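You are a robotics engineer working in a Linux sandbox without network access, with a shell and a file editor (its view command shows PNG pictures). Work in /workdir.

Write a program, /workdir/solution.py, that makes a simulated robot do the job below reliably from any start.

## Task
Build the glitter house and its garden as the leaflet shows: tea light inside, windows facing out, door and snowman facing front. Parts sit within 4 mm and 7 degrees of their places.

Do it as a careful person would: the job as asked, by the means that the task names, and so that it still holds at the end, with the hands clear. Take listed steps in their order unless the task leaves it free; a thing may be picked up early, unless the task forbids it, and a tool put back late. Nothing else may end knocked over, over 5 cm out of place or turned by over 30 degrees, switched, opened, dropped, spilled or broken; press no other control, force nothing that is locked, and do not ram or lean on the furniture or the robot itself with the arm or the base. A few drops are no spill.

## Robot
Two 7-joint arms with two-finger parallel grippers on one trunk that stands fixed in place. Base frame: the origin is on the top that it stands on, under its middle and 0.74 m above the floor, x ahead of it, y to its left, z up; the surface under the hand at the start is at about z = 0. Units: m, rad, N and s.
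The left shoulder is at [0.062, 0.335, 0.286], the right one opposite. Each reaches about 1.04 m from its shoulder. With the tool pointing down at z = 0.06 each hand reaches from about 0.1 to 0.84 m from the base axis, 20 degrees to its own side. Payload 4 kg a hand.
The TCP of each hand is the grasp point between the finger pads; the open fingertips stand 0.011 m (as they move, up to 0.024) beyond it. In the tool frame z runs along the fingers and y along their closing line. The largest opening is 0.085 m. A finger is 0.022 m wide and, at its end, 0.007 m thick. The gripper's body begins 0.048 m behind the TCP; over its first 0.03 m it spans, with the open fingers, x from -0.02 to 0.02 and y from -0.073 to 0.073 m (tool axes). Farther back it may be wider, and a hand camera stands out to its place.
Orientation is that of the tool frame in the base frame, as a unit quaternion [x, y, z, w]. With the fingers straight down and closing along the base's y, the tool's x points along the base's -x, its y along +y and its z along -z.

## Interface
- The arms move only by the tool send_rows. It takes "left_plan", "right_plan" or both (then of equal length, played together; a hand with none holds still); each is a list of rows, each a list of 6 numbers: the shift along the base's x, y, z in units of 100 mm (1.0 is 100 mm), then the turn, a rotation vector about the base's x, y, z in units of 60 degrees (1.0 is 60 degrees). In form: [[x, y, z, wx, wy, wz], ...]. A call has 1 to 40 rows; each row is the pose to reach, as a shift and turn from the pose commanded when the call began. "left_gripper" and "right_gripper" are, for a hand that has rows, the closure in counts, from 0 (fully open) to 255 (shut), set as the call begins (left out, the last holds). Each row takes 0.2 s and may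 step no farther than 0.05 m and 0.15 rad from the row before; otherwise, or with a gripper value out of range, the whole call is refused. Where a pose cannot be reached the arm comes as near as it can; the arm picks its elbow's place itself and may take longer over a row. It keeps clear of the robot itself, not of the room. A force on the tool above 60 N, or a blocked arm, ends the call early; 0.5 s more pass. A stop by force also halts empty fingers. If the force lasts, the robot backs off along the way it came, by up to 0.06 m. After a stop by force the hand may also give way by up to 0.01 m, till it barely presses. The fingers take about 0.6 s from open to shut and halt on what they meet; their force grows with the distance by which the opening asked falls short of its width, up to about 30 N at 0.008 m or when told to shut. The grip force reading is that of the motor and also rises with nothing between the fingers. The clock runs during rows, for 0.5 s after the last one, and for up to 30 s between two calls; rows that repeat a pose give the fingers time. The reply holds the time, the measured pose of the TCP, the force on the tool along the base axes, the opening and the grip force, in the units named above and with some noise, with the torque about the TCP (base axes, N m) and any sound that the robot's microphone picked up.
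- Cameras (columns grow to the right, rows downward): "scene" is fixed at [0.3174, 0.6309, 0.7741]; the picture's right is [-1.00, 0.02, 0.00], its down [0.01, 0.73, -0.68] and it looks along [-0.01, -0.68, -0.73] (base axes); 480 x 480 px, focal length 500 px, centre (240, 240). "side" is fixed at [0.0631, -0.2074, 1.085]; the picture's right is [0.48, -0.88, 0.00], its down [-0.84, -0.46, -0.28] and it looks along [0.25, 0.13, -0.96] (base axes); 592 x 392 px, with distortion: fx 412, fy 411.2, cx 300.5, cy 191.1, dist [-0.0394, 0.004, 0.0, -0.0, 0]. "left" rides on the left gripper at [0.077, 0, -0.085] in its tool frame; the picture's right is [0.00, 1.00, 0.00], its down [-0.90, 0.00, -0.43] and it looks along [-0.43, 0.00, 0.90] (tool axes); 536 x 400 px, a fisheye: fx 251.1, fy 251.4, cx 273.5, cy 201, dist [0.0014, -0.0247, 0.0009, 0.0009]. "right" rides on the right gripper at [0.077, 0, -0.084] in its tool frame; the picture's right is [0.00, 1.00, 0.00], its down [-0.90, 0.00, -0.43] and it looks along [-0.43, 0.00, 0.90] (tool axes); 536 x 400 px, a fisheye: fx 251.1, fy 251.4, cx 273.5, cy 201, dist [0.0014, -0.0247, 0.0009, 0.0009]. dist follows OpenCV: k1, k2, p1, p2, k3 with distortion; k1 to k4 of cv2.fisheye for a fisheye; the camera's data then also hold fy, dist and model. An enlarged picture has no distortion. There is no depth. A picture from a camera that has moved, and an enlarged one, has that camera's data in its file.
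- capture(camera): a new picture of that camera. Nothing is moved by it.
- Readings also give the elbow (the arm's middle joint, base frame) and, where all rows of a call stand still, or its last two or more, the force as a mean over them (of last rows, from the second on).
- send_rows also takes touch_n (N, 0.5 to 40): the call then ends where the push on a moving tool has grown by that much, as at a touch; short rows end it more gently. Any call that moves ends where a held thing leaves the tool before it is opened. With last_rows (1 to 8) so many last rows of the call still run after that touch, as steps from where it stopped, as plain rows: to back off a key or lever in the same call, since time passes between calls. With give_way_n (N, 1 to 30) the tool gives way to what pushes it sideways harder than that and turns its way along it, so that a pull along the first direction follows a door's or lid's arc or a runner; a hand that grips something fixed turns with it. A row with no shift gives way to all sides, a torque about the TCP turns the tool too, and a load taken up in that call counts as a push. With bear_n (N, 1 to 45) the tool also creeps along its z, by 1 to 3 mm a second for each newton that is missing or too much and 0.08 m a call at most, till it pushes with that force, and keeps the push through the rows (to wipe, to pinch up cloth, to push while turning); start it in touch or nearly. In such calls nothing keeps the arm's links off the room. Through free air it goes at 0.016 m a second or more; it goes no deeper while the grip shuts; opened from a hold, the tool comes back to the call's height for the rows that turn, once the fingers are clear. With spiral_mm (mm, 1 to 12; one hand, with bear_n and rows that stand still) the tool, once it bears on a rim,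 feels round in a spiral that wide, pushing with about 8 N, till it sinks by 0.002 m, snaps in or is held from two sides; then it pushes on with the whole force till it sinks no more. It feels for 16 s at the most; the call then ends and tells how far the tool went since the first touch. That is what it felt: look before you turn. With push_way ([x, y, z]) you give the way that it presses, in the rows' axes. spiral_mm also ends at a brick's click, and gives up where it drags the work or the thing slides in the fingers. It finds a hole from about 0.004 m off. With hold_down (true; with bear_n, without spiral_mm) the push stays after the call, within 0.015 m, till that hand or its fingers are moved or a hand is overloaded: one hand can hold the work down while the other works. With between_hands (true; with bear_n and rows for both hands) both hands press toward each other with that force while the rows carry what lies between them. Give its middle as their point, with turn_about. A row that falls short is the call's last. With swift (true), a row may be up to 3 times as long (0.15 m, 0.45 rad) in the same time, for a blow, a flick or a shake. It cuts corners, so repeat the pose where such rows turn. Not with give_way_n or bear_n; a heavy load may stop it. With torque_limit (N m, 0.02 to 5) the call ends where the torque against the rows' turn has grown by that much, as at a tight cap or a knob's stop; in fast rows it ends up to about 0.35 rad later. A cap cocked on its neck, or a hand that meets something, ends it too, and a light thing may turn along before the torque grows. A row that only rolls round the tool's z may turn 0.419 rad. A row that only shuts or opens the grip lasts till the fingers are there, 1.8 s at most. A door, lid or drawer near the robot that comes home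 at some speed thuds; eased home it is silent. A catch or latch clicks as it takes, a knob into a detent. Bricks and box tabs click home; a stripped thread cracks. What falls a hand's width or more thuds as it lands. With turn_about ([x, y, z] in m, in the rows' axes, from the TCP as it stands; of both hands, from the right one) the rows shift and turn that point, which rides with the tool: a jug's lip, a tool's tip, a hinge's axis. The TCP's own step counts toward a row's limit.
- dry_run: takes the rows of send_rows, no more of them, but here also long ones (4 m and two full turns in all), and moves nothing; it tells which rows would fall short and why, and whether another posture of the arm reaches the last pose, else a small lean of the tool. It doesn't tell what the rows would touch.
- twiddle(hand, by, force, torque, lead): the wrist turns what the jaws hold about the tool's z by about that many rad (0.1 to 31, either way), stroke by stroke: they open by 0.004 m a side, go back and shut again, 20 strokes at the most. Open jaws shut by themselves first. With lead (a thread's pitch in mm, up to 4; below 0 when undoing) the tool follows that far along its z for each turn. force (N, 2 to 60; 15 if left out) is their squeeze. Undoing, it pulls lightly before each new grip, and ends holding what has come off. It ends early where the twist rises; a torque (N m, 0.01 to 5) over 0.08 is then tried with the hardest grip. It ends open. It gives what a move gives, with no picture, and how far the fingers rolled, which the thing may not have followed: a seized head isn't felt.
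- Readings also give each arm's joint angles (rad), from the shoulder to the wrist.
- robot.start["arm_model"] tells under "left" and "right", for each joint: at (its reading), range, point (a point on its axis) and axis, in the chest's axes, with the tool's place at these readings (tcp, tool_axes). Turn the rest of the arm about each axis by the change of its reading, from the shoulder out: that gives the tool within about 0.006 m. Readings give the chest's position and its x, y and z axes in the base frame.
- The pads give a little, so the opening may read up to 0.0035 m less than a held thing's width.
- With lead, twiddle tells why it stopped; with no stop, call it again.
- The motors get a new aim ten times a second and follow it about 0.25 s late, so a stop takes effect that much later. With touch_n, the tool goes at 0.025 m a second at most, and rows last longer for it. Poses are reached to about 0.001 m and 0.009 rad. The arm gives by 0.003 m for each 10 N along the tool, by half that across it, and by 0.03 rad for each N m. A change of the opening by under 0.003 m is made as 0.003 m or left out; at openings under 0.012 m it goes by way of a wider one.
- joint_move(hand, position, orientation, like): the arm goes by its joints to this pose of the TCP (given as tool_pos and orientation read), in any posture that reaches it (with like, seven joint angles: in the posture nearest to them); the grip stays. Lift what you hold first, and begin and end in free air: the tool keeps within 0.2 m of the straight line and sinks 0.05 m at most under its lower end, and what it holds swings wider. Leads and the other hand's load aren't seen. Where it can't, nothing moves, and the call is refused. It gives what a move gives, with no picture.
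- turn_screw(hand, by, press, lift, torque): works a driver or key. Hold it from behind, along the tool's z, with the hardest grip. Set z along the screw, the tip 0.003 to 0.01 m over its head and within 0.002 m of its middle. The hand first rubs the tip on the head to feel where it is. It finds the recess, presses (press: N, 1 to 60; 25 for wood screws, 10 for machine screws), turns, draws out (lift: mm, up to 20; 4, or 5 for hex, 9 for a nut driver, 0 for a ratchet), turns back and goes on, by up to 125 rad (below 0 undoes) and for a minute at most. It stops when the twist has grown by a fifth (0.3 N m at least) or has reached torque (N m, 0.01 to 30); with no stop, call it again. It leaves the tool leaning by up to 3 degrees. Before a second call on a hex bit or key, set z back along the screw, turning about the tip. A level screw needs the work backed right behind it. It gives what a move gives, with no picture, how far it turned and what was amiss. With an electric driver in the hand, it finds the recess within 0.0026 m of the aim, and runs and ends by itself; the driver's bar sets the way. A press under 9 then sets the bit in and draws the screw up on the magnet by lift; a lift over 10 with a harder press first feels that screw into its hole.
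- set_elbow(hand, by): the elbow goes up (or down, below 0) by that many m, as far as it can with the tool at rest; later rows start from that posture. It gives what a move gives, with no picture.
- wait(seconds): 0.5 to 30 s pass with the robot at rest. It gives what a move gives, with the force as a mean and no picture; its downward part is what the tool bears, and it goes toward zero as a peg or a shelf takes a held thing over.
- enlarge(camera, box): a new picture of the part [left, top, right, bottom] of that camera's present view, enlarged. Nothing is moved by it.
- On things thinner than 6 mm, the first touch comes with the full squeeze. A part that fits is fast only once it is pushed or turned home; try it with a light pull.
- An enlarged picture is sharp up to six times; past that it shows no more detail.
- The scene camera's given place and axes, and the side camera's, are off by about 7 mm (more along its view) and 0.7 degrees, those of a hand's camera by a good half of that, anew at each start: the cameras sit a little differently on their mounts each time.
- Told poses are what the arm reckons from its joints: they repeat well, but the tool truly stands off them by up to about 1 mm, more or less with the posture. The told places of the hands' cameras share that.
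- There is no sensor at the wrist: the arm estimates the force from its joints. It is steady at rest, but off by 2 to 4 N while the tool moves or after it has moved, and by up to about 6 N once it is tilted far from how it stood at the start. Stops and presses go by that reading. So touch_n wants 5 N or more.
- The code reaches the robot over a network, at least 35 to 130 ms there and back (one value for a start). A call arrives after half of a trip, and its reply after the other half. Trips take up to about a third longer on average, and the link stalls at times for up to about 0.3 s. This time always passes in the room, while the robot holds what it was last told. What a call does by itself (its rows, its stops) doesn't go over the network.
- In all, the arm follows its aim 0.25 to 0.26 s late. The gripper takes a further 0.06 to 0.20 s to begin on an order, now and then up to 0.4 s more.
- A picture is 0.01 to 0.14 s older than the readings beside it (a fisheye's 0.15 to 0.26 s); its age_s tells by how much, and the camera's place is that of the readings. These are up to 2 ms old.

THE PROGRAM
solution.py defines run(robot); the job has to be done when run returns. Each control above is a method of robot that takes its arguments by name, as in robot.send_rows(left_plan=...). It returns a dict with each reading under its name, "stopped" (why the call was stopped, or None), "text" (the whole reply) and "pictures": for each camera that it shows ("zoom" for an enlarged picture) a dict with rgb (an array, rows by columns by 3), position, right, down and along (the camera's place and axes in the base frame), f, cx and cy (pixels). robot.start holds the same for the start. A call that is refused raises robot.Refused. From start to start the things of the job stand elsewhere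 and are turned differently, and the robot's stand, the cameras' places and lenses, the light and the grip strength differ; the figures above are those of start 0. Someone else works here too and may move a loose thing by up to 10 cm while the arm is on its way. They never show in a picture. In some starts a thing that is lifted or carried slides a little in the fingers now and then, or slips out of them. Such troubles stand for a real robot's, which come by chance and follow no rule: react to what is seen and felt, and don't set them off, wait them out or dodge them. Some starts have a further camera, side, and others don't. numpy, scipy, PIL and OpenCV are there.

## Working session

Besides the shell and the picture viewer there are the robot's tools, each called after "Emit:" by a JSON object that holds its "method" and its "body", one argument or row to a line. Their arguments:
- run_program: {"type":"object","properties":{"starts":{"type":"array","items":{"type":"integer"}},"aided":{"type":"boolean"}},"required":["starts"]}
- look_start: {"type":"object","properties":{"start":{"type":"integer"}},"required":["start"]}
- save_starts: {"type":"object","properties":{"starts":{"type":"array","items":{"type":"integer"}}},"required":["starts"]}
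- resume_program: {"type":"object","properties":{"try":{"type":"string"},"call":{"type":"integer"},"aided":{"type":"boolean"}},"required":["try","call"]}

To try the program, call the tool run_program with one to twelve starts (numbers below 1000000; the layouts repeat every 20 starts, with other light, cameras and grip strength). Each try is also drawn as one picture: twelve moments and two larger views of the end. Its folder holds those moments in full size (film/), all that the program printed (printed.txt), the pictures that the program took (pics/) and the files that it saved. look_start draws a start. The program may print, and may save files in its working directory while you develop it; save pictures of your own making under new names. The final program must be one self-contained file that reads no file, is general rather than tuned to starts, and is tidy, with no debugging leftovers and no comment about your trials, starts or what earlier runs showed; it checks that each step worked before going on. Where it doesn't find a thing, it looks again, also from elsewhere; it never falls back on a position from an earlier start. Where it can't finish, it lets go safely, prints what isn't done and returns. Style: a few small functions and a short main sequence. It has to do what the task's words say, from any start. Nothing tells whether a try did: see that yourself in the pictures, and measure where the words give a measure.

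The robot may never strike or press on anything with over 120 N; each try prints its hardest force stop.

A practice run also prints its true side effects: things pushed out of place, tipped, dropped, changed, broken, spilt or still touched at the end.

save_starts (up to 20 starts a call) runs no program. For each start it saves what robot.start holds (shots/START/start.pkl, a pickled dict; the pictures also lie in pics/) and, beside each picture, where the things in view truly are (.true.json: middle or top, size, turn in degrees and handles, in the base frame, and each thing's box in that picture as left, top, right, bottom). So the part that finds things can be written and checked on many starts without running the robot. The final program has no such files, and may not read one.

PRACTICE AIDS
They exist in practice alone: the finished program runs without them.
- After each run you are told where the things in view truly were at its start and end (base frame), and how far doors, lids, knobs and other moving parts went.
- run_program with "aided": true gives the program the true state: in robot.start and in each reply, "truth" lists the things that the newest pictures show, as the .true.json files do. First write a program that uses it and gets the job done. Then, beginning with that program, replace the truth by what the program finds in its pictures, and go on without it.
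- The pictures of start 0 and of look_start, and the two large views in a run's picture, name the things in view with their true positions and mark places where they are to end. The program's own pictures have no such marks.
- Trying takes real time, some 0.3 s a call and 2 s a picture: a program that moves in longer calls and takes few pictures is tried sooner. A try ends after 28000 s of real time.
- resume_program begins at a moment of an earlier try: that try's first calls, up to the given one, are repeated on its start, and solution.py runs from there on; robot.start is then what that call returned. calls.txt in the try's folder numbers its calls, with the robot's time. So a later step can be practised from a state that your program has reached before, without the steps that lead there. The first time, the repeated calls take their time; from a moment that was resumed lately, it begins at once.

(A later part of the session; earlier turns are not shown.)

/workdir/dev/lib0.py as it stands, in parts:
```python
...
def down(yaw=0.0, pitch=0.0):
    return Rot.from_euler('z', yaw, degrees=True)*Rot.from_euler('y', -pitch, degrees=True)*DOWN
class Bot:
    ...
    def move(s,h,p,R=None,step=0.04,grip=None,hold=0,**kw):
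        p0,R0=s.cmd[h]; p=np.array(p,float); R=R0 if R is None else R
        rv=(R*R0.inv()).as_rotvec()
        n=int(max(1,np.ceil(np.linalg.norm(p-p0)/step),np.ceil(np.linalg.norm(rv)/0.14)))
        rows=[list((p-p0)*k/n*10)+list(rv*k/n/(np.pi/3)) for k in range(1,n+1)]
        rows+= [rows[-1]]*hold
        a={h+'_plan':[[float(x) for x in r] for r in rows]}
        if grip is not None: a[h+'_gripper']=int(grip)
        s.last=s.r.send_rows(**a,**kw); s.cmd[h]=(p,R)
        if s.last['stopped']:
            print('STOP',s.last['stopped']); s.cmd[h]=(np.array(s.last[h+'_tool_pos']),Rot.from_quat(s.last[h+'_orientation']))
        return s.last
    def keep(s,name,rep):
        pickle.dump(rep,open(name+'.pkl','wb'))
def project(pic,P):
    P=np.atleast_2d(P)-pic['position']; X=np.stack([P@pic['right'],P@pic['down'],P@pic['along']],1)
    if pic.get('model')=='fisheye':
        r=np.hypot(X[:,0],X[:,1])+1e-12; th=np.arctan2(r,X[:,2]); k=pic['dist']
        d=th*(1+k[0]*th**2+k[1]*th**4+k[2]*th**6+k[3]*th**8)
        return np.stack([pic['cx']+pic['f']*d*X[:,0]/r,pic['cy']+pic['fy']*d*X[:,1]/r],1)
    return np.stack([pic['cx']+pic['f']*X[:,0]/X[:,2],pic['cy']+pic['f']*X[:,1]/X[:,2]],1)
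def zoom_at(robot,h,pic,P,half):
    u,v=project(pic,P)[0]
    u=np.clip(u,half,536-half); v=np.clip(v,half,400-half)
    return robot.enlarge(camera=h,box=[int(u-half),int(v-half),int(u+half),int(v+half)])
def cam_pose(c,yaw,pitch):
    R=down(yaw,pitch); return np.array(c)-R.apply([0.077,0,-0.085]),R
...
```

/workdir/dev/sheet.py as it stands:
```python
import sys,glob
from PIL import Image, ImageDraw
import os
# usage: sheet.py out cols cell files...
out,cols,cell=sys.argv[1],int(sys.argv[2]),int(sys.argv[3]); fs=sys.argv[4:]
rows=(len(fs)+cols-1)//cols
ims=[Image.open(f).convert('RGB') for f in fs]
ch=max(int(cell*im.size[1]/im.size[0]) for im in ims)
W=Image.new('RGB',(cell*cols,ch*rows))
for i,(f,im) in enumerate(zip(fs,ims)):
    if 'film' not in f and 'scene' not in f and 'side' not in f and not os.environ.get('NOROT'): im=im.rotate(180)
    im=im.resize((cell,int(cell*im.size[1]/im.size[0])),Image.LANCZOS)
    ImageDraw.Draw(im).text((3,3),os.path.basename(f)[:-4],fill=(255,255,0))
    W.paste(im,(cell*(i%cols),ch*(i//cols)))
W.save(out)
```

View /workdir/pics/t.png

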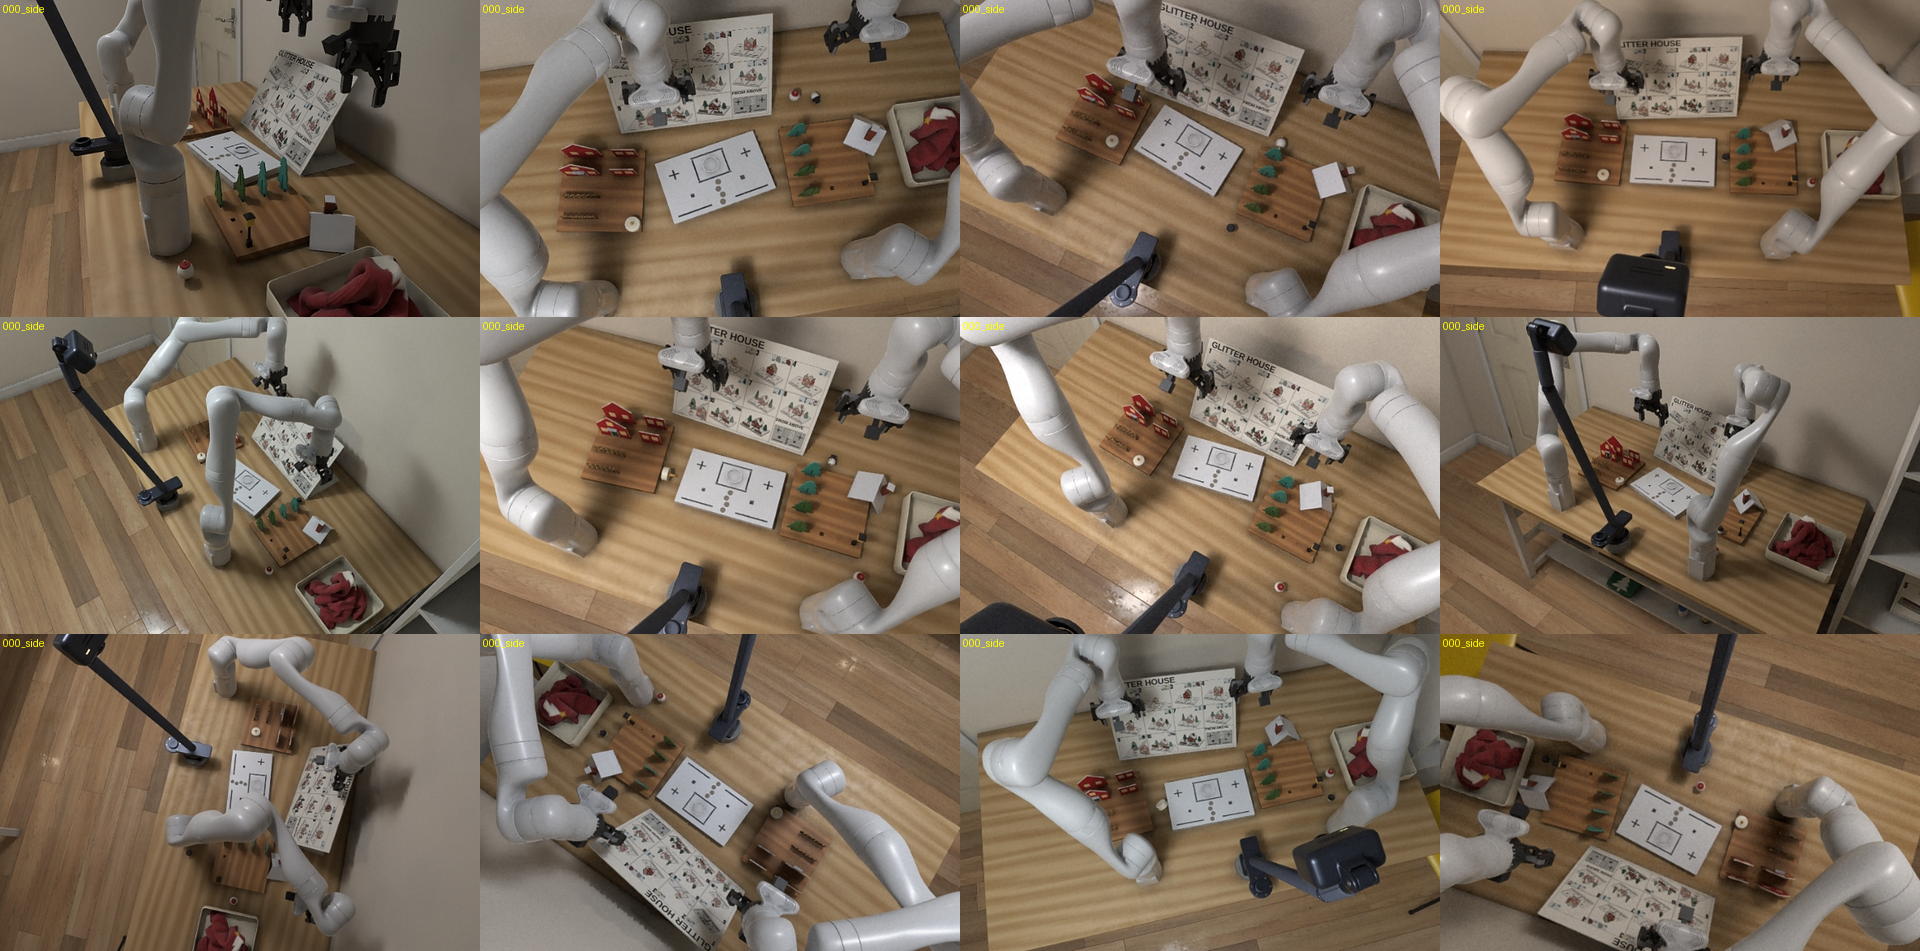

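```bash
cd /workdir; cat >> dev/lib0.py <<'EOF'
def dry(b,h,p,R):
    p0,R0=b.cmd[h]; rv=(R*R0.inv()).as_rotvec()
    r=b.r.dry_run(**{h+'_plan':[[float(x) for x in list((np.array(p)-p0)*10)+list(rv/(np.pi/3))]]})
    return r
EOF
cat dev/lib0.py > solution.py; cat >> solution.py <<'EOF'
def run(robot):
    b=Bot(robot)
    for p,R in (([0.3,-0.3,0.03],down(0)),([0.2,-0.33,0.03],down(0)),([0.2,-0.33,0.03],down(-170)),([0.16,-0.33,0.03],down(0,-35)),([0.16,-0.33,0.03],down(-179,35)),([0.14,-0.33,0.03],down(-179,45)),([0.14,-0.33,0.03],down(0,-45))):
        r=dry(b,'right',p,R); print(p, {k:v for k,v in r.items() if k not in ('pictures',)})
    # left gripper shown to the right camera
    b.move('right',[0.35,-0.3,0.3],down(0))
    b.move('left',[0.35,0.1,0.2],down(0))
    P=np.array([0.35,0.1,0.27])
    e=np.radians(0)
    c=P-np.array([0,0.30,0]); p,R=cam_pose(c,40,30); b.move('right',p,R); p,R=cam_pose(c,90,50)
    print(p); r=b.move('right',p,R,hold=2); print(r['text'])
    pic=robot.capture(camera='right')['pictures']['right']
    zoom_at(robot,'right',pic,P,100)
    r=b.move('left',[0.35,0.1,0.2],down(90),hold=2); b.keep('a',r)
    zoom_at(robot,'right',pic,P,100)
    for g in (0,100,170,215,255):
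        r=b.move('left',[0.35,0.1,0.2],down(90),grip=g,hold=4); print(g,r['left_finger_gap'],r['left_gripper_force'],r['left_tool_pos'])
        zoom_at(robot,'right',pic,[0.35,0.1,0.235],62)
    r=b.move('left',[0.35,0.1,0.2],down(0),hold=2)
    zoom_at(robot,'right',pic,[0.33,0.1,0.245],70)
    r=robot.joint_move(hand='left',position=[0.35,0.2,0.25],orientation=[0,1,0,0]); print(r['text'])
EOF
```

```text
(no output)
```

Emit:
{"method": "run_program", "body": {
  "starts": [0],
  "aided": true
}}

```text
start 0: the program ran to its end; ended at 25 s after 28 calls; force stops 0; side effects: none; picture: runs/005_start0/film.png
truly, at the start (base frame, m): snowy base middle [0.369, -0.046, 0.013], turned -99.0 degrees; battery tea light middle [0.305, 0.155, 0.037], turned 0.0 degrees; door wall middle [0.365, 0.303, 0.066], turned -84.0 degrees; back wall middle [0.421, 0.309, 0.066], turned -84.0 degrees; side wall middle [0.381, 0.192, 0.042], turned -84.0 degrees; side wall middle [0.433, 0.198, 0.042], turned -84.0 degrees; house roof middle [0.394, -0.459, 0.049], turned 74.0 degrees; green tree half middle [0.234, -0.289, 0.057], turned -82.0 degrees; teal tree half middle [0.345, -0.274, 0.057], turned -82.0 degrees; green tree half middle [0.29, -0.282, 0.057], turned -82.0 degrees; teal tree half middle [0.401, -0.267, 0.057], turned -82.0 degrees; picket fence middle [0.255, 0.291, 0.029], turned -84.0 degrees; picket fence middle [0.31, 0.297, 0.029], turned -84.0 degrees; snowman body middle [0.125, -0.416, 0.025], turned 94.0 degrees; snowman head middle [0.143, -0.38, 0.012], turned 93.0 degrees; street lamp middle [0.265, -0.442, 0.053], turned -82.0 degrees
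truly, at the end (base frame, m): snowy base middle [0.369, -0.046, 0.013], turned -99.0 degrees; battery tea light middle [0.305, 0.155, 0.037], turned 0.0 degrees; door wall middle [0.365, 0.303, 0.066], turned -84.0 degrees; back wall middle [0.421, 0.309, 0.066], turned -84.0 degrees; side wall middle [0.381, 0.192, 0.042], turned -84.0 degrees; side wall middle [0.433, 0.198, 0.042], turned -84.0 degrees; house roof middle [0.394, -0.459, 0.049], turned 74.0 degrees; green tree half middle [0.234, -0.289, 0.057], turned -82.0 degrees; teal tree half middle [0.345, -0.274, 0.057], turned -82.0 degrees; green tree half middle [0.29, -0.282, 0.057], turned -82.0 degrees; teal tree half middle [0.401, -0.267, 0.057], turned -82.0 degrees; picket fence middle [0.255, 0.291, 0.029], turned -84.0 degrees; picket fence middle [0.31, 0.297, 0.029], turned -84.0 degrees; snowman body middle [0.125, -0.416, 0.025], turned 94.0 degrees; snowman head middle [0.143, -0.38, 0.012], turned 93.0 degrees; street lamp middle [0.265, -0.442, 0.053], turned -82.0 degrees
0.291, 0.029], 'size': [0.09, 0.003, 0.046], 'yaw': -84.0, 'tilt': 0, 'foot_top_z': [0.006, 0.052]}, {'name': 'picket fence', 'centre': [0.31, 0.297, 0.029], 'size': [0.09, 0.003, 0.046], 'yaw': -84.0, 'tilt': 0, 'foot_top_z': [0.006, 0.052]}, {'name': 'snowman body', 'centre': [0.125, -0.416, 0.025], 'size': [0.03, 0.03, 0.049], 'yaw': 94.0, 'tilt': 0, 'foot_top_z': [0.0, 0.049]}, {'name': 'snowman head', 'centre': [0.143, -0.38, 0.012], 'size': [0.024, 0.024, 0.03], 'yaw': 93.0, 'tilt': 85, 'foot_top_z': [-0.006, 0.03]}, {'name': 'street lamp', 'centre': [0.265, -0.442, 0.053], 'size': [0.02, 0.02, 0.093], 'yaw': -82.0, 'tilt': 0, 'foot_top_z': [0.006, 0.099]}]}
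[ 0.35       -0.08539158  0.27434848]
t: 7.1
left_tool_pos: [0.35, 0.0998, 0.2001]
left_orientation: [-0.003, 1.0, 0.0, 0.001]
left_force: [-1.1, 0.6, 0.5]
left_mean force: [-1.05, 0.63, 0.55]
left_moment: [0.17, -0.29, 0.01]
left_finger_gap: 0.0853
left_gripper_force: 0.0
left_joint angles: [0.326, 0.305, -0.433, 1.902, 0.155, 0.963, 2.306]
left_elbow: [0.1799, 0.2961, 0.688]
right_tool_pos: [0.3504, -0.0853, 0.2739]
right_orientation: [0.641, -0.641, -0.299, -0.298]
right_force: [-1.0, -2.4, -0.7]
right_mean force: [-0.77, -2.32, -0.64]
right_moment: [0.5, -0.12, -0.28]
right_finger_gap: 0.0853
right_gripper_force: 0.1
right_joint angles: [-0.677, 1.466, -2.204, 2.182, 1.148, 1.136, 3.065]
right_elbow: [0.376, -0.604, 0.335]
right joints allow a turn about the tool's z of: [6.283, -0.175]
chest position: [0.0, -0.0, 0.2859]
chest axes: [[1.0, 0.0, 0.0], [0.0, 1.0, 0.0], [0.0, 0.0, 1.0]]
0 0.0853 0.1 [0.3498, 0.0997, 0.1999]
100 0.0524 0.2 [0.3498, 0.0997, 0.1999]
170 0.0285 0.0 [0.3497, 0.0997, 0.1998]
215 0.0133 0.0 [0.3497, 0.0998, 0.1998]
255 0.0 21.4 [0.3497, 0.0998, 0.1997]
t: 25.3
left_tool_pos: [0.3496, 0.2005, 0.2505]
left_orientation: [-0.001, 1.0, -0.002, 0.001]
left_force: [-0.9, 0.5, -0.9]
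left_moment: [0.04, -0.41, 0.07]
left_finger_gap: 0.0
left_gripper_force: 21.7
left_joint angles: [-0.054, 0.117, -0.513, 1.948, 0.061, 1.089, 2.655]
left_elbow: [0.1061, 0.3389, 0.7042]
right_tool_pos: [0.3503, -0.0854, 0.274]
right_orientation: [0.641, -0.641, -0.299, -0.298]
right_force: [-0.9, -2.6, -0.8]
right_moment: [0.52, -0.12, -0.26]
right_finger_gap: 0.0853
right_gripper_force: 0.1
right_joint angles: [-0.677, 1.464, -2.204, 2.182, 1.148, 1.136, 3.063]
right_elbow: [0.376, -0.604, 0.335]
chest position: [0.0, -0.0, 0.2859]
chest axes: [[1.0, 0.0, 0.0], [0.0, 1.0, 0.0], [0.0, 0.0, 1.0]]
```

```bash
cd /workdir; head -7 runs/005_start0/printed.txt | sed "s/'truth'.*//" | cut -c1-600; python3 dev/sheet.py pics/t.png 4 480 runs/005_start0/pics/*zoom.png
```

```text
[0.3, -0.3, 0.03] {'stopped': None, 'text': 'every row is in reach', 'every row is in reach': '', 
[0.2, -0.33, 0.03] {'stopped': None, 'text': 'right hand would fall short: row 1 (row 1: joint 4 at its end (1 is at the shoulder); short by 0.089 m and 0.0 rad; no clear posture reaches the last pose from here; it does with the tool turned by [-0.367, 0.367, 0.0] rad about the base axes)', 'right hand would fall short': 'row 1 (row 1: joint 4 at its end (1 is at the shoulder); short by 0.089 m and 0.0 rad; no clear posture reaches the last pose from here; it does with the tool turned by [-0.367, 0.367, 0.0] rad about the base axes)', 
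[0.2, -0.33, 0.03] {'stopped': None, 'text': 'right hand would fall short: row 1 (row 1: joint 4 at its end (1 is at the shoulder); short by 0.091 m and 0.75 rad; no clear posture reaches the last pose from here; it does with the tool turned by [-0.436, 0.297, 0.0] rad about the base axes)', 'right hand would fall short': 'row 1 (row 1: joint 4 at its end (1 is at the shoulder); short by 0.091 m and 0.75 rad; no clear posture reaches the last pose from here; it does with the tool turned by [-0.436, 0.297, 0.0] rad about the base axes)', 
[0.16, -0.33, 0.03] {'stopped': None, 'text': 'every row is in reach', 'every row is in reach': '', 
[0.16, -0.33, 0.03] {'stopped': None, 'text': 'every row is in reach', 'every row is in reach': '', 
[0.14, -0.33, 0.03] {'stopped': None, 'text': 'every row is in reach', 'every row is in reach': '', 
[0.14, -0.33, 0.03] {'stopped': None, 'text': 'every row is in reach', 'every row is in reach': '', 
```

View /workdir/pics/t.png

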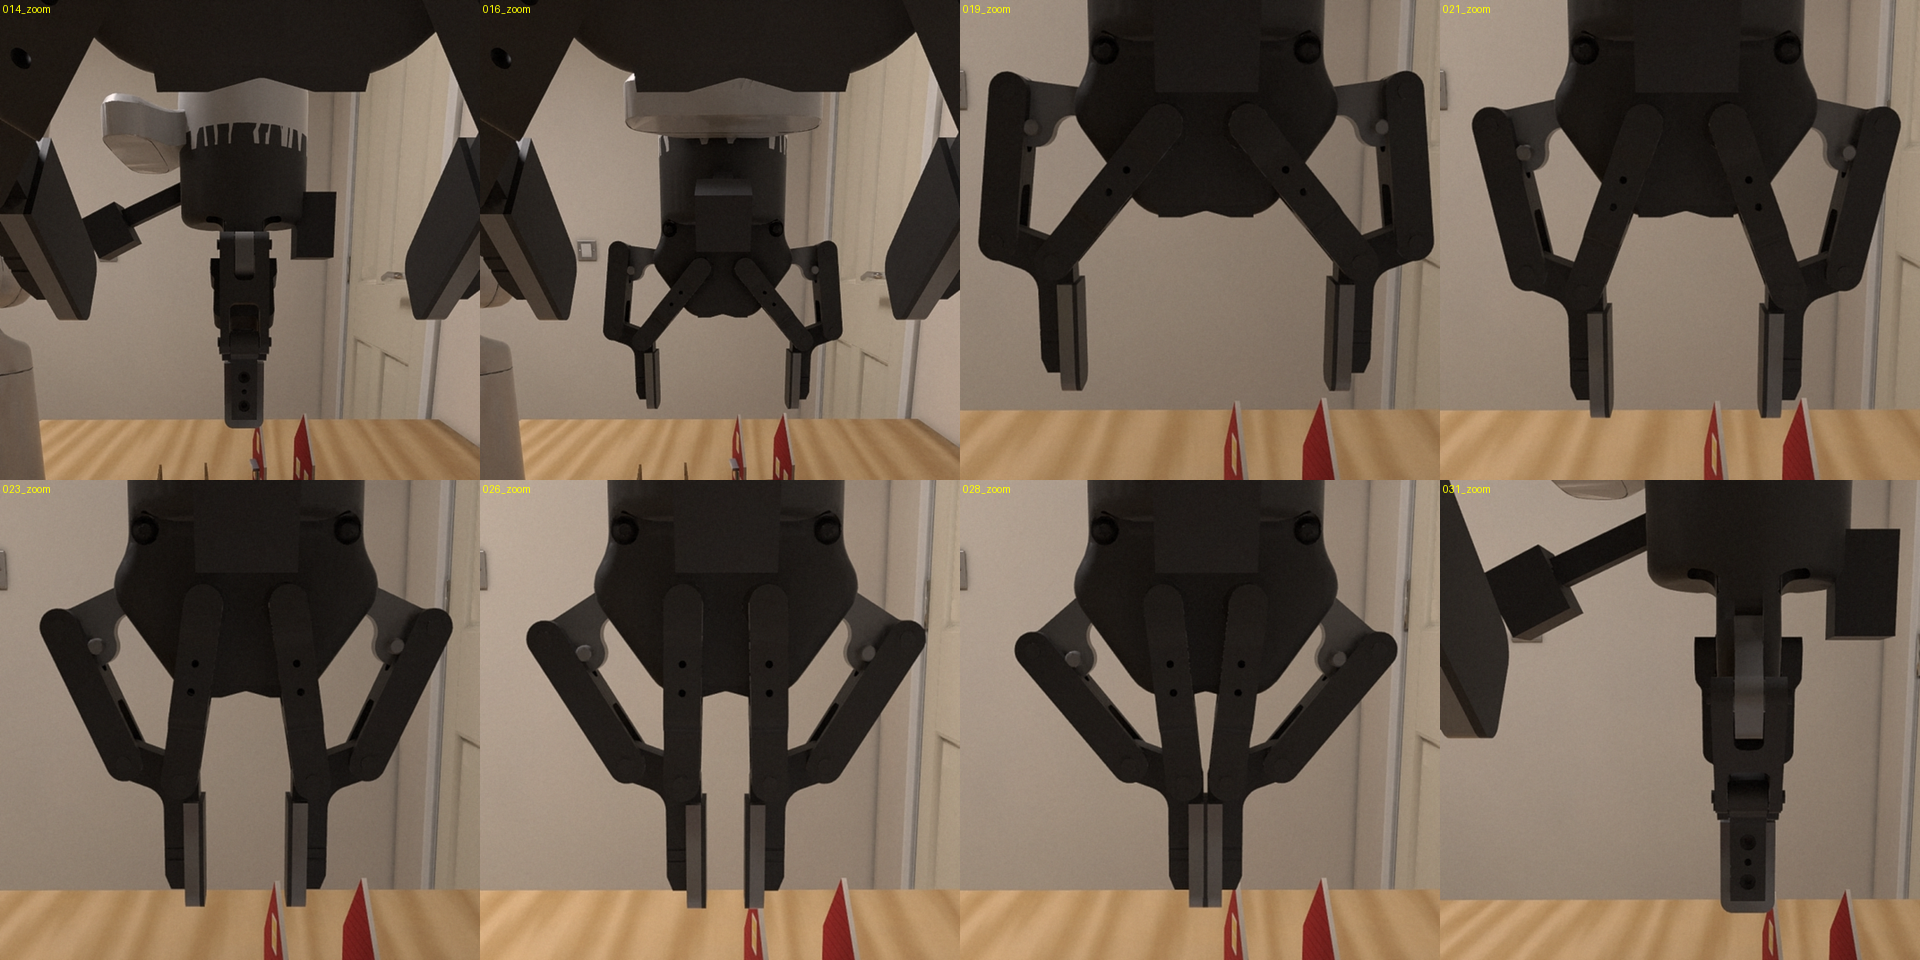

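```bash
cd /workdir; cat > dev/rect.py <<'EOF'
import numpy as np, cv2, json, sys
sys.path.insert(0,'/workdir/dev')
from lib0 import project
from PIL import Image
def load(f):
    p=json.load(open(f.replace('.png','.json'))); p={k:(np.array(v) if isinstance(v,list) else v) for k,v in p.items()}
    p['rgb']=np.array(Image.open(f).convert('RGB')); return p
def rectify(pic,o,ex,ey,xr,yr,s,grid=10,gain=1.0,gamma=1.0):
    """plane o + x ex + y ey (mm), y up in the picture; s px per mm"""
    xs=np.arange(xr[0]*s,xr[1]*s)/s; ys=np.arange(yr[1]*s,yr[0]*s,-1)/s
    X,Y=np.meshgrid(xs,ys); P=np.array(o)+(X.reshape(-1,1)*np.array(ex)+Y.reshape(-1,1)*np.array(ey))/1000
    uv=project(pic,P).astype(np.float32)-0.5
    im=cv2.remap(pic['rgb'],uv[:,0].reshape(X.shape),uv[:,1].reshape(X.shape),cv2.INTER_CUBIC)
    im=np.clip(255*(im*gain/255.)**gamma,0,255).astype(np.uint8)
    if grid:
        ov=im.copy()
        for x in range(int(np.ceil(xr[0]/grid))*grid,int(xr[1]),grid):
            u=int((x-xr[0])*s); cv2.line(ov,(u,0),(u,im.shape[0]),(0,255,255),1)
        for y in range(int(np.ceil(yr[0]/grid))*grid,int(yr[1]),grid):
            v=int((yr[1]-y)*s); cv2.line(ov,(0,v),(im.shape[1],v),(0,255,255),1)
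        im=cv2.addWeighted(im,0.75,ov,0.25,0)
        for x in range(int(np.ceil(xr[0]/grid))*grid,int(xr[1]),grid):
            if grid*s>28 or (x//grid)%2==0: cv2.putText(im,str(x),(int((x-xr[0])*s)-8,10),0,0.35,(255,255,0),1)
        for y in range(int(np.ceil(yr[0]/grid))*grid,int(yr[1]),grid): cv2.putText(im,str(y),(0,int((yr[1]-y)*s)+3),0,0.35,(255,255,0),1)
    return im
def save(ims,f='/workdir/pics/t.png',axis=1):
    h=max(i.shape[1-axis] for i in ims)
    ims=[np.pad(i,((0,h-i.shape[0]),(0,0),(0,0)) if axis==1 else ((0,0),(0,h-i.shape[1]),(0,0))) for i in ims]
    Image.fromarray(np.concatenate(ims,axis)).save(f)
EOF
python3 -c "
import sys; sys.path.insert(0,'dev')
from rect import *
d='runs/005_start0/pics/'
o=[0.35,0.1,0.2]
save([rectify(load(d+'014_zoom.png'),o,[1,0,0],[0,0,1],(-110,70),(-30,180),2.8,gamma=0.6),
 rectify(load(d+'019_zoom.png'),o,[1,0,0],[0,0,1],(-80,80),(-30,120),3.9,gamma=0.6),
 rectify(load(d+'028_zoom.png'),o,[1,0,0],[0,0,1],(-80,80),(-30,120),3.9,gamma=0.6)])
"
```

```text
(no output)
```

View /workdir/pics/t.png

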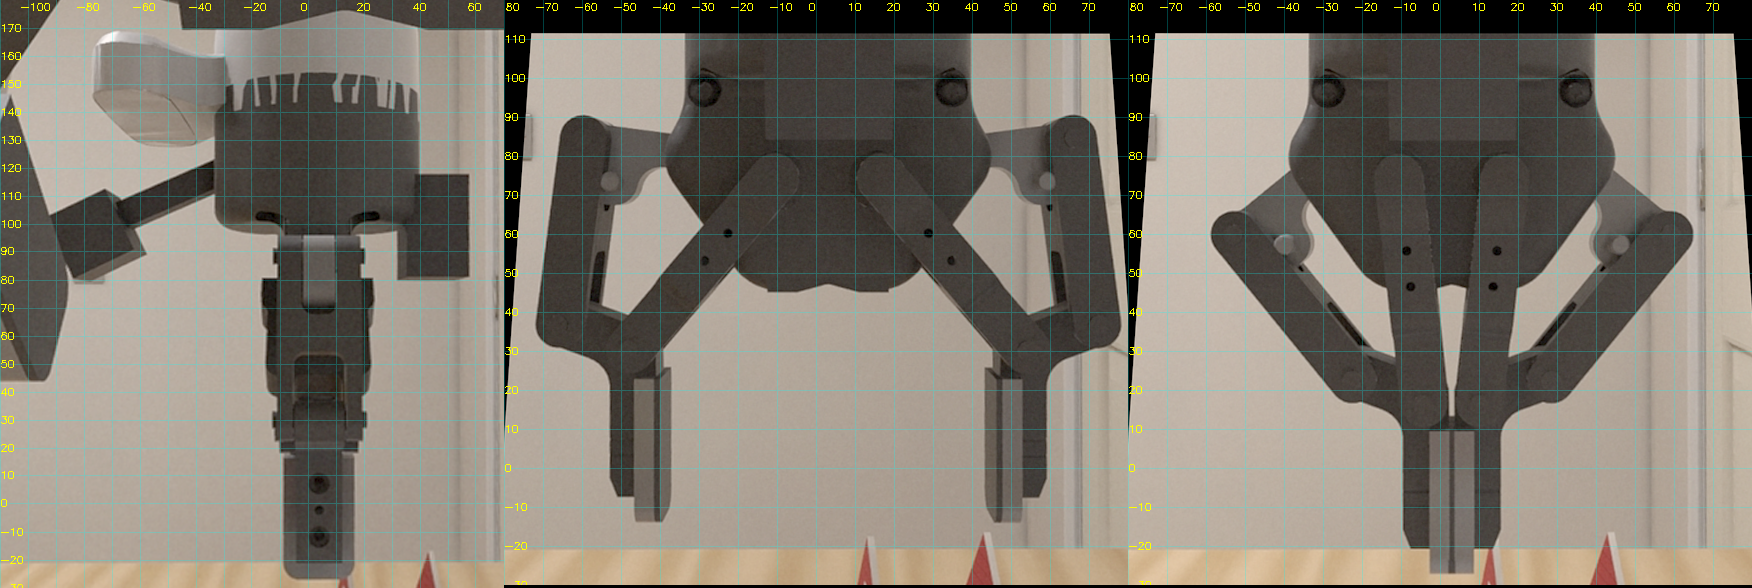

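```bash
cd /workdir; cat > dev/m_base.py <<'EOF'
import sys; sys.path.insert(0,'/workdir/dev')
from rect import *
from scipy.spatial.transform import Rotation as Rot
from scipy.optimize import least_squares
from scipy.ndimage import map_coordinates, gaussian_filter
d='runs/004_start0/pics/'
pics=[load(d+f'00{i}_zoom.png') for i in range(3,9)]
def pose(x): return Rot.from_rotvec(x[3:6]).as_matrix(), x[:3]
x=np.array([0.369,-0.046,0.02,0,0,np.radians(-99)])
C=np.array([[-140,-85],[140,-85],[140,85],[-140,85]])/1000
def samples():
    P=[];N=[]
    for i in range(4):
        a,b=C[i],C[(i+1)%4]
        for t in np.linspace(0.02,0.98,80):
            P.append([*(a+(b-a)*t),0]); e=(b-a)/np.linalg.norm(b-a); N.append([e[1],-e[0],0])
    return np.array(P),np.array(N)
P,N=samples()
for off in (0.0,0.5):
  for rng in (25,10,4,3):
    obs=[]
    for pic in pics:
        R,t=pose(x); uv=project(pic,P@R.T+t); n=project(pic,(P+N*1e-4)@R.T+t)-uv; n/=np.linalg.norm(n,axis=1)[:,None]
        ok=(uv>30).all(1)&(uv<506).all(1)
        s=np.arange(-rng,rng+0.01,0.25); q=uv[:,None]+n[:,None]*s[None,:,None]-off
        g=map_coordinates(gaussian_filter(pic['rgb'][...,2].astype(float),0.8),[q[...,1],q[...,0]],order=3)
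        dg=-np.gradient(g,axis=1); k=dg.argmax(1); ok&=dg.max(1)>3
        w=np.maximum(dg-0.5*dg.max(1,keepdims=True),0)*(abs(s[None]-s[k][:,None])<3); sk=(w*s).sum(1)/(w.sum(1)+1e-9)
        obs.append((pic,ok,uv+n*sk[:,None],n))
    def res(x):
        R,t=pose(x); return np.concatenate([((project(p,P@R.T+t)-m)*n).sum(1)[ok] for p,ok,m,n in obs])
    r=least_squares(res,x,loss='cauchy',f_scale=0.3,x_scale=1e-3); x=r.x
  print(off,np.round(x,4),np.median(abs(r.fun)),len(r.fun))
R,t=pose(x)
ims=[rectify(p,t,R[:,0],R[:,1],(-145,145),(-90,90),6.4,grid=0) for p in pics]
M=ims[0].copy()
for im in ims[1:]:
    m=cv2.erode((im.sum(2)>0).astype(np.uint8),np.ones((9,9)))>0; M[m]=im[m]
np.save('pics/base_mosaic.npy',M)
G=M.astype(float).mean(2); s=6.4
def prof(a,b,w=1.5):
    a=np.array(a,float);b=np.array(b,float);L=np.linalg.norm(b-a);e=(b-a)/L;n=np.array([-e[1],e[0]])
    ts=np.arange(0,L,0.05); q=a+ts[:,None,None]*e+np.linspace(-w,w,15)[None,:,None]*n
    g=map_coordinates(G,[(90-q[...,1])*s,(q[...,0]+145)*s],order=3).mean(1); dg=np.gradient(g)/0.05
    ax=0 if abs(e[0])>0.5 else 1
    k=[i for i in range(1,len(dg)-1) if abs(dg[i])>12 and abs(dg[i])>=abs(dg[i-1]) and abs(dg[i])>abs(dg[i+1])]
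    return ' '.join(f'{a[ax]+ts[i]*e[ax]:.1f}({dg[i]:+.0f})' for i in k)
for name,a,b,w in (('y@-20',(-22,-20),(-22,80),4),('x@33',(-55,33),(55,33),1),('x@front',(-55,-1),(55,-1),.5),('y@side',(43,-8),(43,75),.5),('ring y',(0,5),(0,60),1),
   ('Lcross x',(-125,33),(-75,33),.5),('Lcross x2',(-125,24),(-75,24),1),('Lcross y',(-100,10),(-100,37),.5),('Lcross y2',(-110,20),(-110,45),1),
   ('Rcross x',(75,33),(125,33),.5),('Rcross x2',(75,24),(125,24),1),('Rcross y',(100,10),(100,37),.5),('Rcross y2',(110,20),(110,45),1),
   ('Lsock x',(-85,-30),(-55,-30),1),('Lsock y',(-70,-45),(-70,-15),1),('Rsock x',(55,-30),(85,-30),1),('Rsock y',(70,-45),(70,-15),1),
   ('Lf x',(-130,-70),(-25,-70),.5),('Lf y',(-80,-80),(-80,-60),8),('Rf x',(25,-70),(130,-70),.5),('Rf y',(80,-80),(80,-60),8)):
    print(name,':',prof(a,b,w))
m=((M[...,0].astype(int)-M[...,2])>12).astype(np.uint8); n,l,st,c=cv2.connectedComponentsWithStats(m)
for i in range(1,n):
    if 3000<st[i,4]<12000: print('stone',np.round([c[i,0]/s-145,90-c[i,1]/s,np.sqrt(st[i,4]/np.pi)/s],2))
EOF
python3 dev/m_base.py
```

```text
0.0 [ 3.6870e-01 -5.1900e-02  2.2300e-02  4.7000e-03 -1.6000e-03 -1.7372e+00] 0.09293820827161473 610
0.5 [ 3.6890e-01 -5.1700e-02  2.2200e-02  4.6000e-03 -1.6000e-03 -1.7371e+00] 0.15563677224399888 611
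y@-20 : -5.1(-78) -3.6(-157) -3.0(+20) -0.9(-30) -0.3(+246) 0.2(-12) 0.8(+92) 1.3(-80) 12.0(-74) 12.1(+14) 63.2(-81) 64.1(-213) 64.6(+33) 66.1(+81) 67.6(+134) 68.4(+14) 68.9(+85) 69.3(-96)
x@33 : -45.5(-59) -45.3(-53) -44.8(+13) -44.2(-125) -43.5(+12) -42.5(-48) -42.2(-76) -41.8(+13) -40.7(+213) -39.8(+53) -24.0(-14) -22.9(+62) -19.6(-183) -19.1(+12) -18.4(+107) -17.5(+13) -14.2(+15) 15.7(-14) 18.8(-18) 19.4(+24) 20.0(+55) 23.1(-145) 23.6(+99) 24.3(+16) 24.6(+12) 29.1(+14) 30.5(-18) 30.7(+125) 30.9(-21) 39.2(-17) 39.5(-56) 39.7(-58) 40.1(-25) 40.5(-119) 41.2(+23) 41.8(-15) 43.5(+14) 44.2(+130) 44.8(+12) 45.4(+43)
x@front : -46.6(-71) -46.4(-60) -45.2(-134) -43.2(-52) -42.6(+15) -33.8(+12) -29.6(+14) -18.4(-16) -13.7(-39) -13.4(+12) -3.8(+14) 10.5(+14) 18.2(+14) 21.0(+18) 25.4(-17) 38.5(+14) 38.8(-12) 42.2(-17) 42.8(+55) 43.4(+16) 44.2(+38) 45.4(+128) 45.7(+57) 46.1(+15) 46.5(+49) 47.2(-22)
y@side : -5.3(-42) -5.0(-97) -3.5(-152) -3.0(+26) -0.9(-35) -0.3(+245) 0.8(-152) 1.2(-56) 1.6(-159) 2.2(+32) 12.9(+32) 15.8(-13) 16.3(+13) 47.7(-17) 60.4(+24) 60.7(+16) 61.5(+13) 62.1(+115) 62.8(+31) 63.3(-104) 63.7(-165) 66.0(+79) 67.4(+139) 68.0(+22) 68.7(+47) 69.2(-42) 74.6(-14)
ring y : 7.9(-17) 9.1(-13) 9.6(+68) 9.9(-22) 12.4(+27) 12.9(-283) 13.3(+33) 14.8(+32) 15.2(+89) 16.0(+21) 19.8(+14) 41.8(-12) 47.1(-15) 50.4(-17) 50.9(-14) 51.7(+31) 52.8(+55) 55.4(+31) 55.8(-217) 56.2(+38) 57.3(+77) 58.1(+13) 58.6(+14)
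Lcross x : -116.2(+13) -112.3(-13) -103.0(-34) -102.8(-35) -102.2(-13) -102.0(-29) -101.3(-131) -100.8(+18) -97.8(+164) -97.0(+50) -85.0(+12)
Lcross x2 : 
Lcross y : 10.1(+14) 11.0(+36) 13.2(+13) 25.4(-81) 26.1(-20) 26.4(-131) 26.6(-136) 27.2(+26)
Lcross y2 : 37.1(-86) 38.1(-187) 38.7(+25) 39.8(-12) 40.5(+76) 40.8(+64) 41.2(+31) 41.5(+130) 42.8(+72) 43.4(-56)
Rcross x : 82.8(-12) 85.2(-41) 85.5(-61) 85.9(-112) 86.2(-203) 87.0(+25) 87.8(+13) 92.6(+17) 95.2(+74) 96.0(-39) 96.7(+14) 98.0(+15) 98.5(-59) 107.2(+22) 109.6(+13) 110.5(+16) 111.2(+13) 111.5(+26) 112.9(+120) 113.2(+94) 113.5(+39) 114.5(+48) 115.0(-22)
Rcross x2 : 97.0(-58) 97.8(-178) 98.6(+30) 101.3(+123) 102.0(+18) 102.8(+38)
Rcross y : 12.4(-12) 13.5(+39) 19.4(-72) 19.9(+21) 20.4(-166) 21.2(+22) 21.7(+19) 22.1(+29) 26.6(+13) 27.0(-17) 29.1(-18) 31.5(-62) 33.2(-20) 33.8(+94) 34.5(+48) 35.4(-45)
Rcross y2 : 31.0(-71) 32.0(-138) 34.6(+76) 35.6(+156) 36.7(+29) 37.2(-23) 43.0(-106)
Lsock x : -77.6(-69) -77.2(-32) -76.0(-140) -73.4(-12) -72.7(-36) -68.0(-14) -67.8(-22) -67.3(+264) -66.8(-34) -66.4(+61) -66.2(+61)
Lsock y : -36.3(-12) -35.7(-97) -34.5(-70) -33.5(-14) -32.6(-93) -32.0(+17) -27.6(+19) -27.2(+22) -26.6(+30) -26.1(-16) -25.6(+182) -25.2(-22) -24.5(+107) -24.1(-95) -23.5(+13)
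Rsock x : 61.6(-91) 62.0(-45) 62.4(-178) 63.0(+21) 68.8(-21) 69.2(+41) 71.5(+32) 71.8(+19) 72.4(-13) 73.2(+121) 74.0(+17) 74.6(+77) 75.0(-45)
Rsock y : -34.6(-85) -33.5(-64) -32.4(-33) -32.1(-51) -31.9(-38) -27.1(+13) -26.6(+13) -25.6(+12) -23.2(-13) -22.6(+179) -22.1(-16) -21.6(+45) -21.1(-28)
Lf x : -125.1(+45) -124.7(-111) -123.0(-144) -122.2(+16) -121.8(-15) -120.6(+12) -119.8(+14) -111.8(-15) -105.7(-16) -100.3(-13) -69.9(+14) -66.4(-12) -60.7(+13) -44.6(-13) -36.4(+16) -33.2(-13) -32.9(-20) -32.4(+163) -31.3(+109)
Lf y : -73.9(+12) -73.3(-120) -71.7(-81) -69.0(-23) -68.5(-43) -68.0(+254) -67.1(+88) -66.6(-21)
Rf x : 31.4(-85) 31.6(-67) 32.5(-159) 33.0(+17) 33.2(+19) 38.6(+14) 46.2(-13) 48.7(-13) 85.7(+13) 89.0(+14) 107.9(+13) 119.7(-18) 120.3(-17) 120.7(-17) 121.5(+33) 121.8(+25) 122.2(+36) 122.9(+100) 123.7(+22) 124.5(+86) 125.0(-74) 127.7(-12)
Rf y : -73.0(-76) -71.7(-73) -70.5(-14) -69.0(-22) -68.7(-42) -68.0(+256) -67.2(+27)
stone [  3.23 -18.08   7.05]
stone [ -3.1  -35.7    6.37]
stone [  3.7  -53.99   6.62]
stone [ -3.22 -72.13   6.  ]
```

```bash
cd /workdir; sed -i 's/astype(np.float32)-0.5/astype(np.float32)/' dev/rect.py
python3 - <<'EOF'
s=open('dev/lib0.py').read()
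s=s.replace("""        if s.last['stopped']:
            print('STOP',s.last['stopped']); s.cmd""","""        off=np.linalg.norm(np.array(s.last[h+'_tool_pos'])-p)
        if s.last['stopped'] or off>0.004:
            print('STOP',s.last['stopped'],round(off,4)); s.cmd""")
open('dev/lib0.py','w').write(s)
EOF
cat > dev/exp1.py <<'EOF'
def T(b,name,k=0):
    return sorted([t for t in b.truth if t['name']==name],key=lambda t:t['centre'][0])[k]
def loc(t,q):
    return np.array(t['centre'])+Rot.from_euler('z',t['yaw'],degrees=True).apply(np.array(q)/1000)
def cnt(g): return int(np.clip(255*(1-g/85.6),0,255))
def tip(g): return (24.5-(57.15-np.sqrt(57.15**2-(g/2-6)**2)))/1000
def go(b,h,p,R,**k):
    p0,R0=b.cmd[h]; 
    y0=b.yaw[h]; y1=R[0]
    while abs(y1-y0)>120:
        y0+=np.sign(y1-y0)*100; b.move(h,b.cmd[h][0],down(y0))
    b.yaw[h]=y1
    return b.move(h,p,down(*R),**k)
def info(r,h): return f"pos {r[h+'_tool_pos']} F {r.get(h+'_mean force',r[h+'_force'])} M {r[h+'_moment']} gap {r[h+'_finger_gap']} gf {r[h+'_gripper_force']} "+' '.join(l for l in r['text'].split('\n') if 'sound' in l or 'hear' in l)
def pick(b,h,tp,w,yaw,pitch=0,op=25):
    p=np.array(tp)-down(yaw,pitch).apply([0,0,tip(w)])
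    go(b,h,[p[0],p[1],0.26],(yaw,pitch),grip=cnt(op)); b.move(h,p+[0,0,0.03]); b.move(h,p,step=0.01,hold=1)
    r=b.move(h,p,grip=255,hold=4); print(' grip',info(r,h))
    r=b.move(h,p+[0,0,0.02],step=0.005,hold=2); print(' lift',info(r,h))
    b.move(h,[p[0],p[1],0.26])
    return p
def show(b,h,P,halves=(62,),yaws=(0,)):
    o='right' if h=='left' else 'left'; s=1 if h=='left' else -1
    for y in yaws:
        go(b,h,[0.36,s*0.14,0.30],(y,0),hold=2)
        pic=b.r.capture(camera=h)['pictures'][h] if y==yaws[0] else None
        if pic: zoom_at(b.r,h,pic,[0.36,s*0.14,0.30+P],70)
        if y==yaws[0]:
            p,R=cam_pose([0.36,-s*0.13,0.30+P],s*90,55); go(b,o,p,(s*90,55),hold=2)
            po=b.r.capture(camera=o)['pictures'][o]
        for half in halves: r=zoom_at(b.r,o,po,[0.36,s*0.14,0.30+P],half)
    go(b,o,[0.42,-s*0.33,0.32],(0,0))
def place(b,h,p,yaw,pitch=0,op=22,name=''):
    p=np.array(p)
    go(b,h,[p[0],p[1],0.26],(yaw,pitch)); r=b.move(h,p+[0,0,0.016+(0.05 if 'teal' in name else 0)],hold=2); print(' hover',info(r,h))
    pic=b.r.capture(camera=h)['pictures'][h]; zoom_at(b.r,h,pic,p-[0,0,0.06],75)
    r=b.move(h,p-[0,0,0.002],step=0.005,touch_n=8); print(' aim',np.round(p,4),'down',info(r,h))
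    r=b.move(h,b.cmd[h][0],grip=cnt(op),hold=3)
    b.move(h,[p[0],p[1],0.26],hold=1)
    r=b.r.capture(camera=h); B=[t for t in r['truth'] if t['name']=='snowy base'][0]
    for t in r['truth']:
        if t['name']==name: print(' ->',name,np.round(Rot.from_euler('z',-B['yaw'],degrees=True).apply(np.array(t['centre'])-B['centre'])*1000+[0,0,13],1),t['yaw']-B['yaw'],t['tilt'],'base',B['centre'],B['yaw'])
def run(robot):
    b=Bot(robot); b.truth=robot.start['truth']; b.yaw={'left':0,'right':0}
    B=T(b,'snowy base'); By=B['yaw']+90
    go(b,'right',[0.42,-0.33,0.32],(0,0))
    def plate(h,name,k,at,turn,depth,gy,off=0,pitch=0,shw=True,P=-0.06):
        t=T(b,name,k); print(name); y=t['yaw']+90
        c=loc(t,[off,4 if name=='door wall' else 0,0]); c[2]=t['foot_top_z'][1]-depth/1000
        p=pick(b,h,c,3,y+gy,pitch)
        if shw: show(b,h,P,yaws=(0,90) if name=='door wall' else (0,))
        q=loc(B,[*at,0])+Rot.from_euler('z',B['yaw']+turn,degrees=True).apply([off/1000,0,0])+(p-c)*[1,1,0]; q[2]=p[2]+0.002
        place(b,h,q,By+gy+turn,pitch,name=name)
    t=T(b,'battery tea light'); print('tea')
    p=pick(b,'left',[*t['centre'][:2],0.018+0.008],38,0,op=60); show(b,'left',-0.015,(45,))
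    q=loc(B,[0,32,0]); q[2]=p[2]+0.002; place(b,'left',q,0,op=50,name=t['name'])
    plate('left','back wall',0,(0,66),180,25,90,P=-0.065)
    plate('left','door wall',0,(0,-2),0,25,90,P=-0.065)
    plate('left','side wall',0,(42.5,32),90,18,90,P=-0.045)
    plate('left','side wall',1,(-42.5,32),-90,18,90,shw=False)
    go(b,'left',[0.42,0.33,0.32],(0,0))
    t=T(b,'house roof'); print('roof')
    c=loc(t,[21,8,0]); c[2]=t['foot_top_z'][1]-0.018; y=(t['yaw']+90+180)%360-180
    y=y-360 if y>40 else y
    p=pick(b,'right',c,18,y-90,op=45); show(b,'right',-0.045,(70,),yaws=(0,-90))
    q=loc(B,[21,40,0]); q[2]=0.127+0.004+0.028-0.018+tip(18)-0.008; place(b,'right',q,By-90,op=40,name=t['name'])
    plate('right','green tree half',1,(100,34),0,22,-90,P=-0.055)
    plate('right','teal tree half',0,(100,34),-90,12,-90,P=-0.06)
    t=T(b,'street lamp'); print('lamp')
    p=pick(b,'right',[*t['centre'][:2],0.075],18,t['yaw']+90,-12,op=40); show(b,'right',-0.05,(62,),yaws=(0,-90))
    q=loc(B,[68,-28,0])+(p-t['centre']); q[2]=p[2]+0.002; place(b,'right',q,By,-12,op=35,name=t['name'])
    go(b,'right',[0.42,-0.33,0.32],(0,0))
    plate('left','picket fence',1,(-78,-70),0,15,90,P=-0.035)
EOF
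cat dev/lib0.py dev/exp1.py > solution.py
```

```text
(no output)
```

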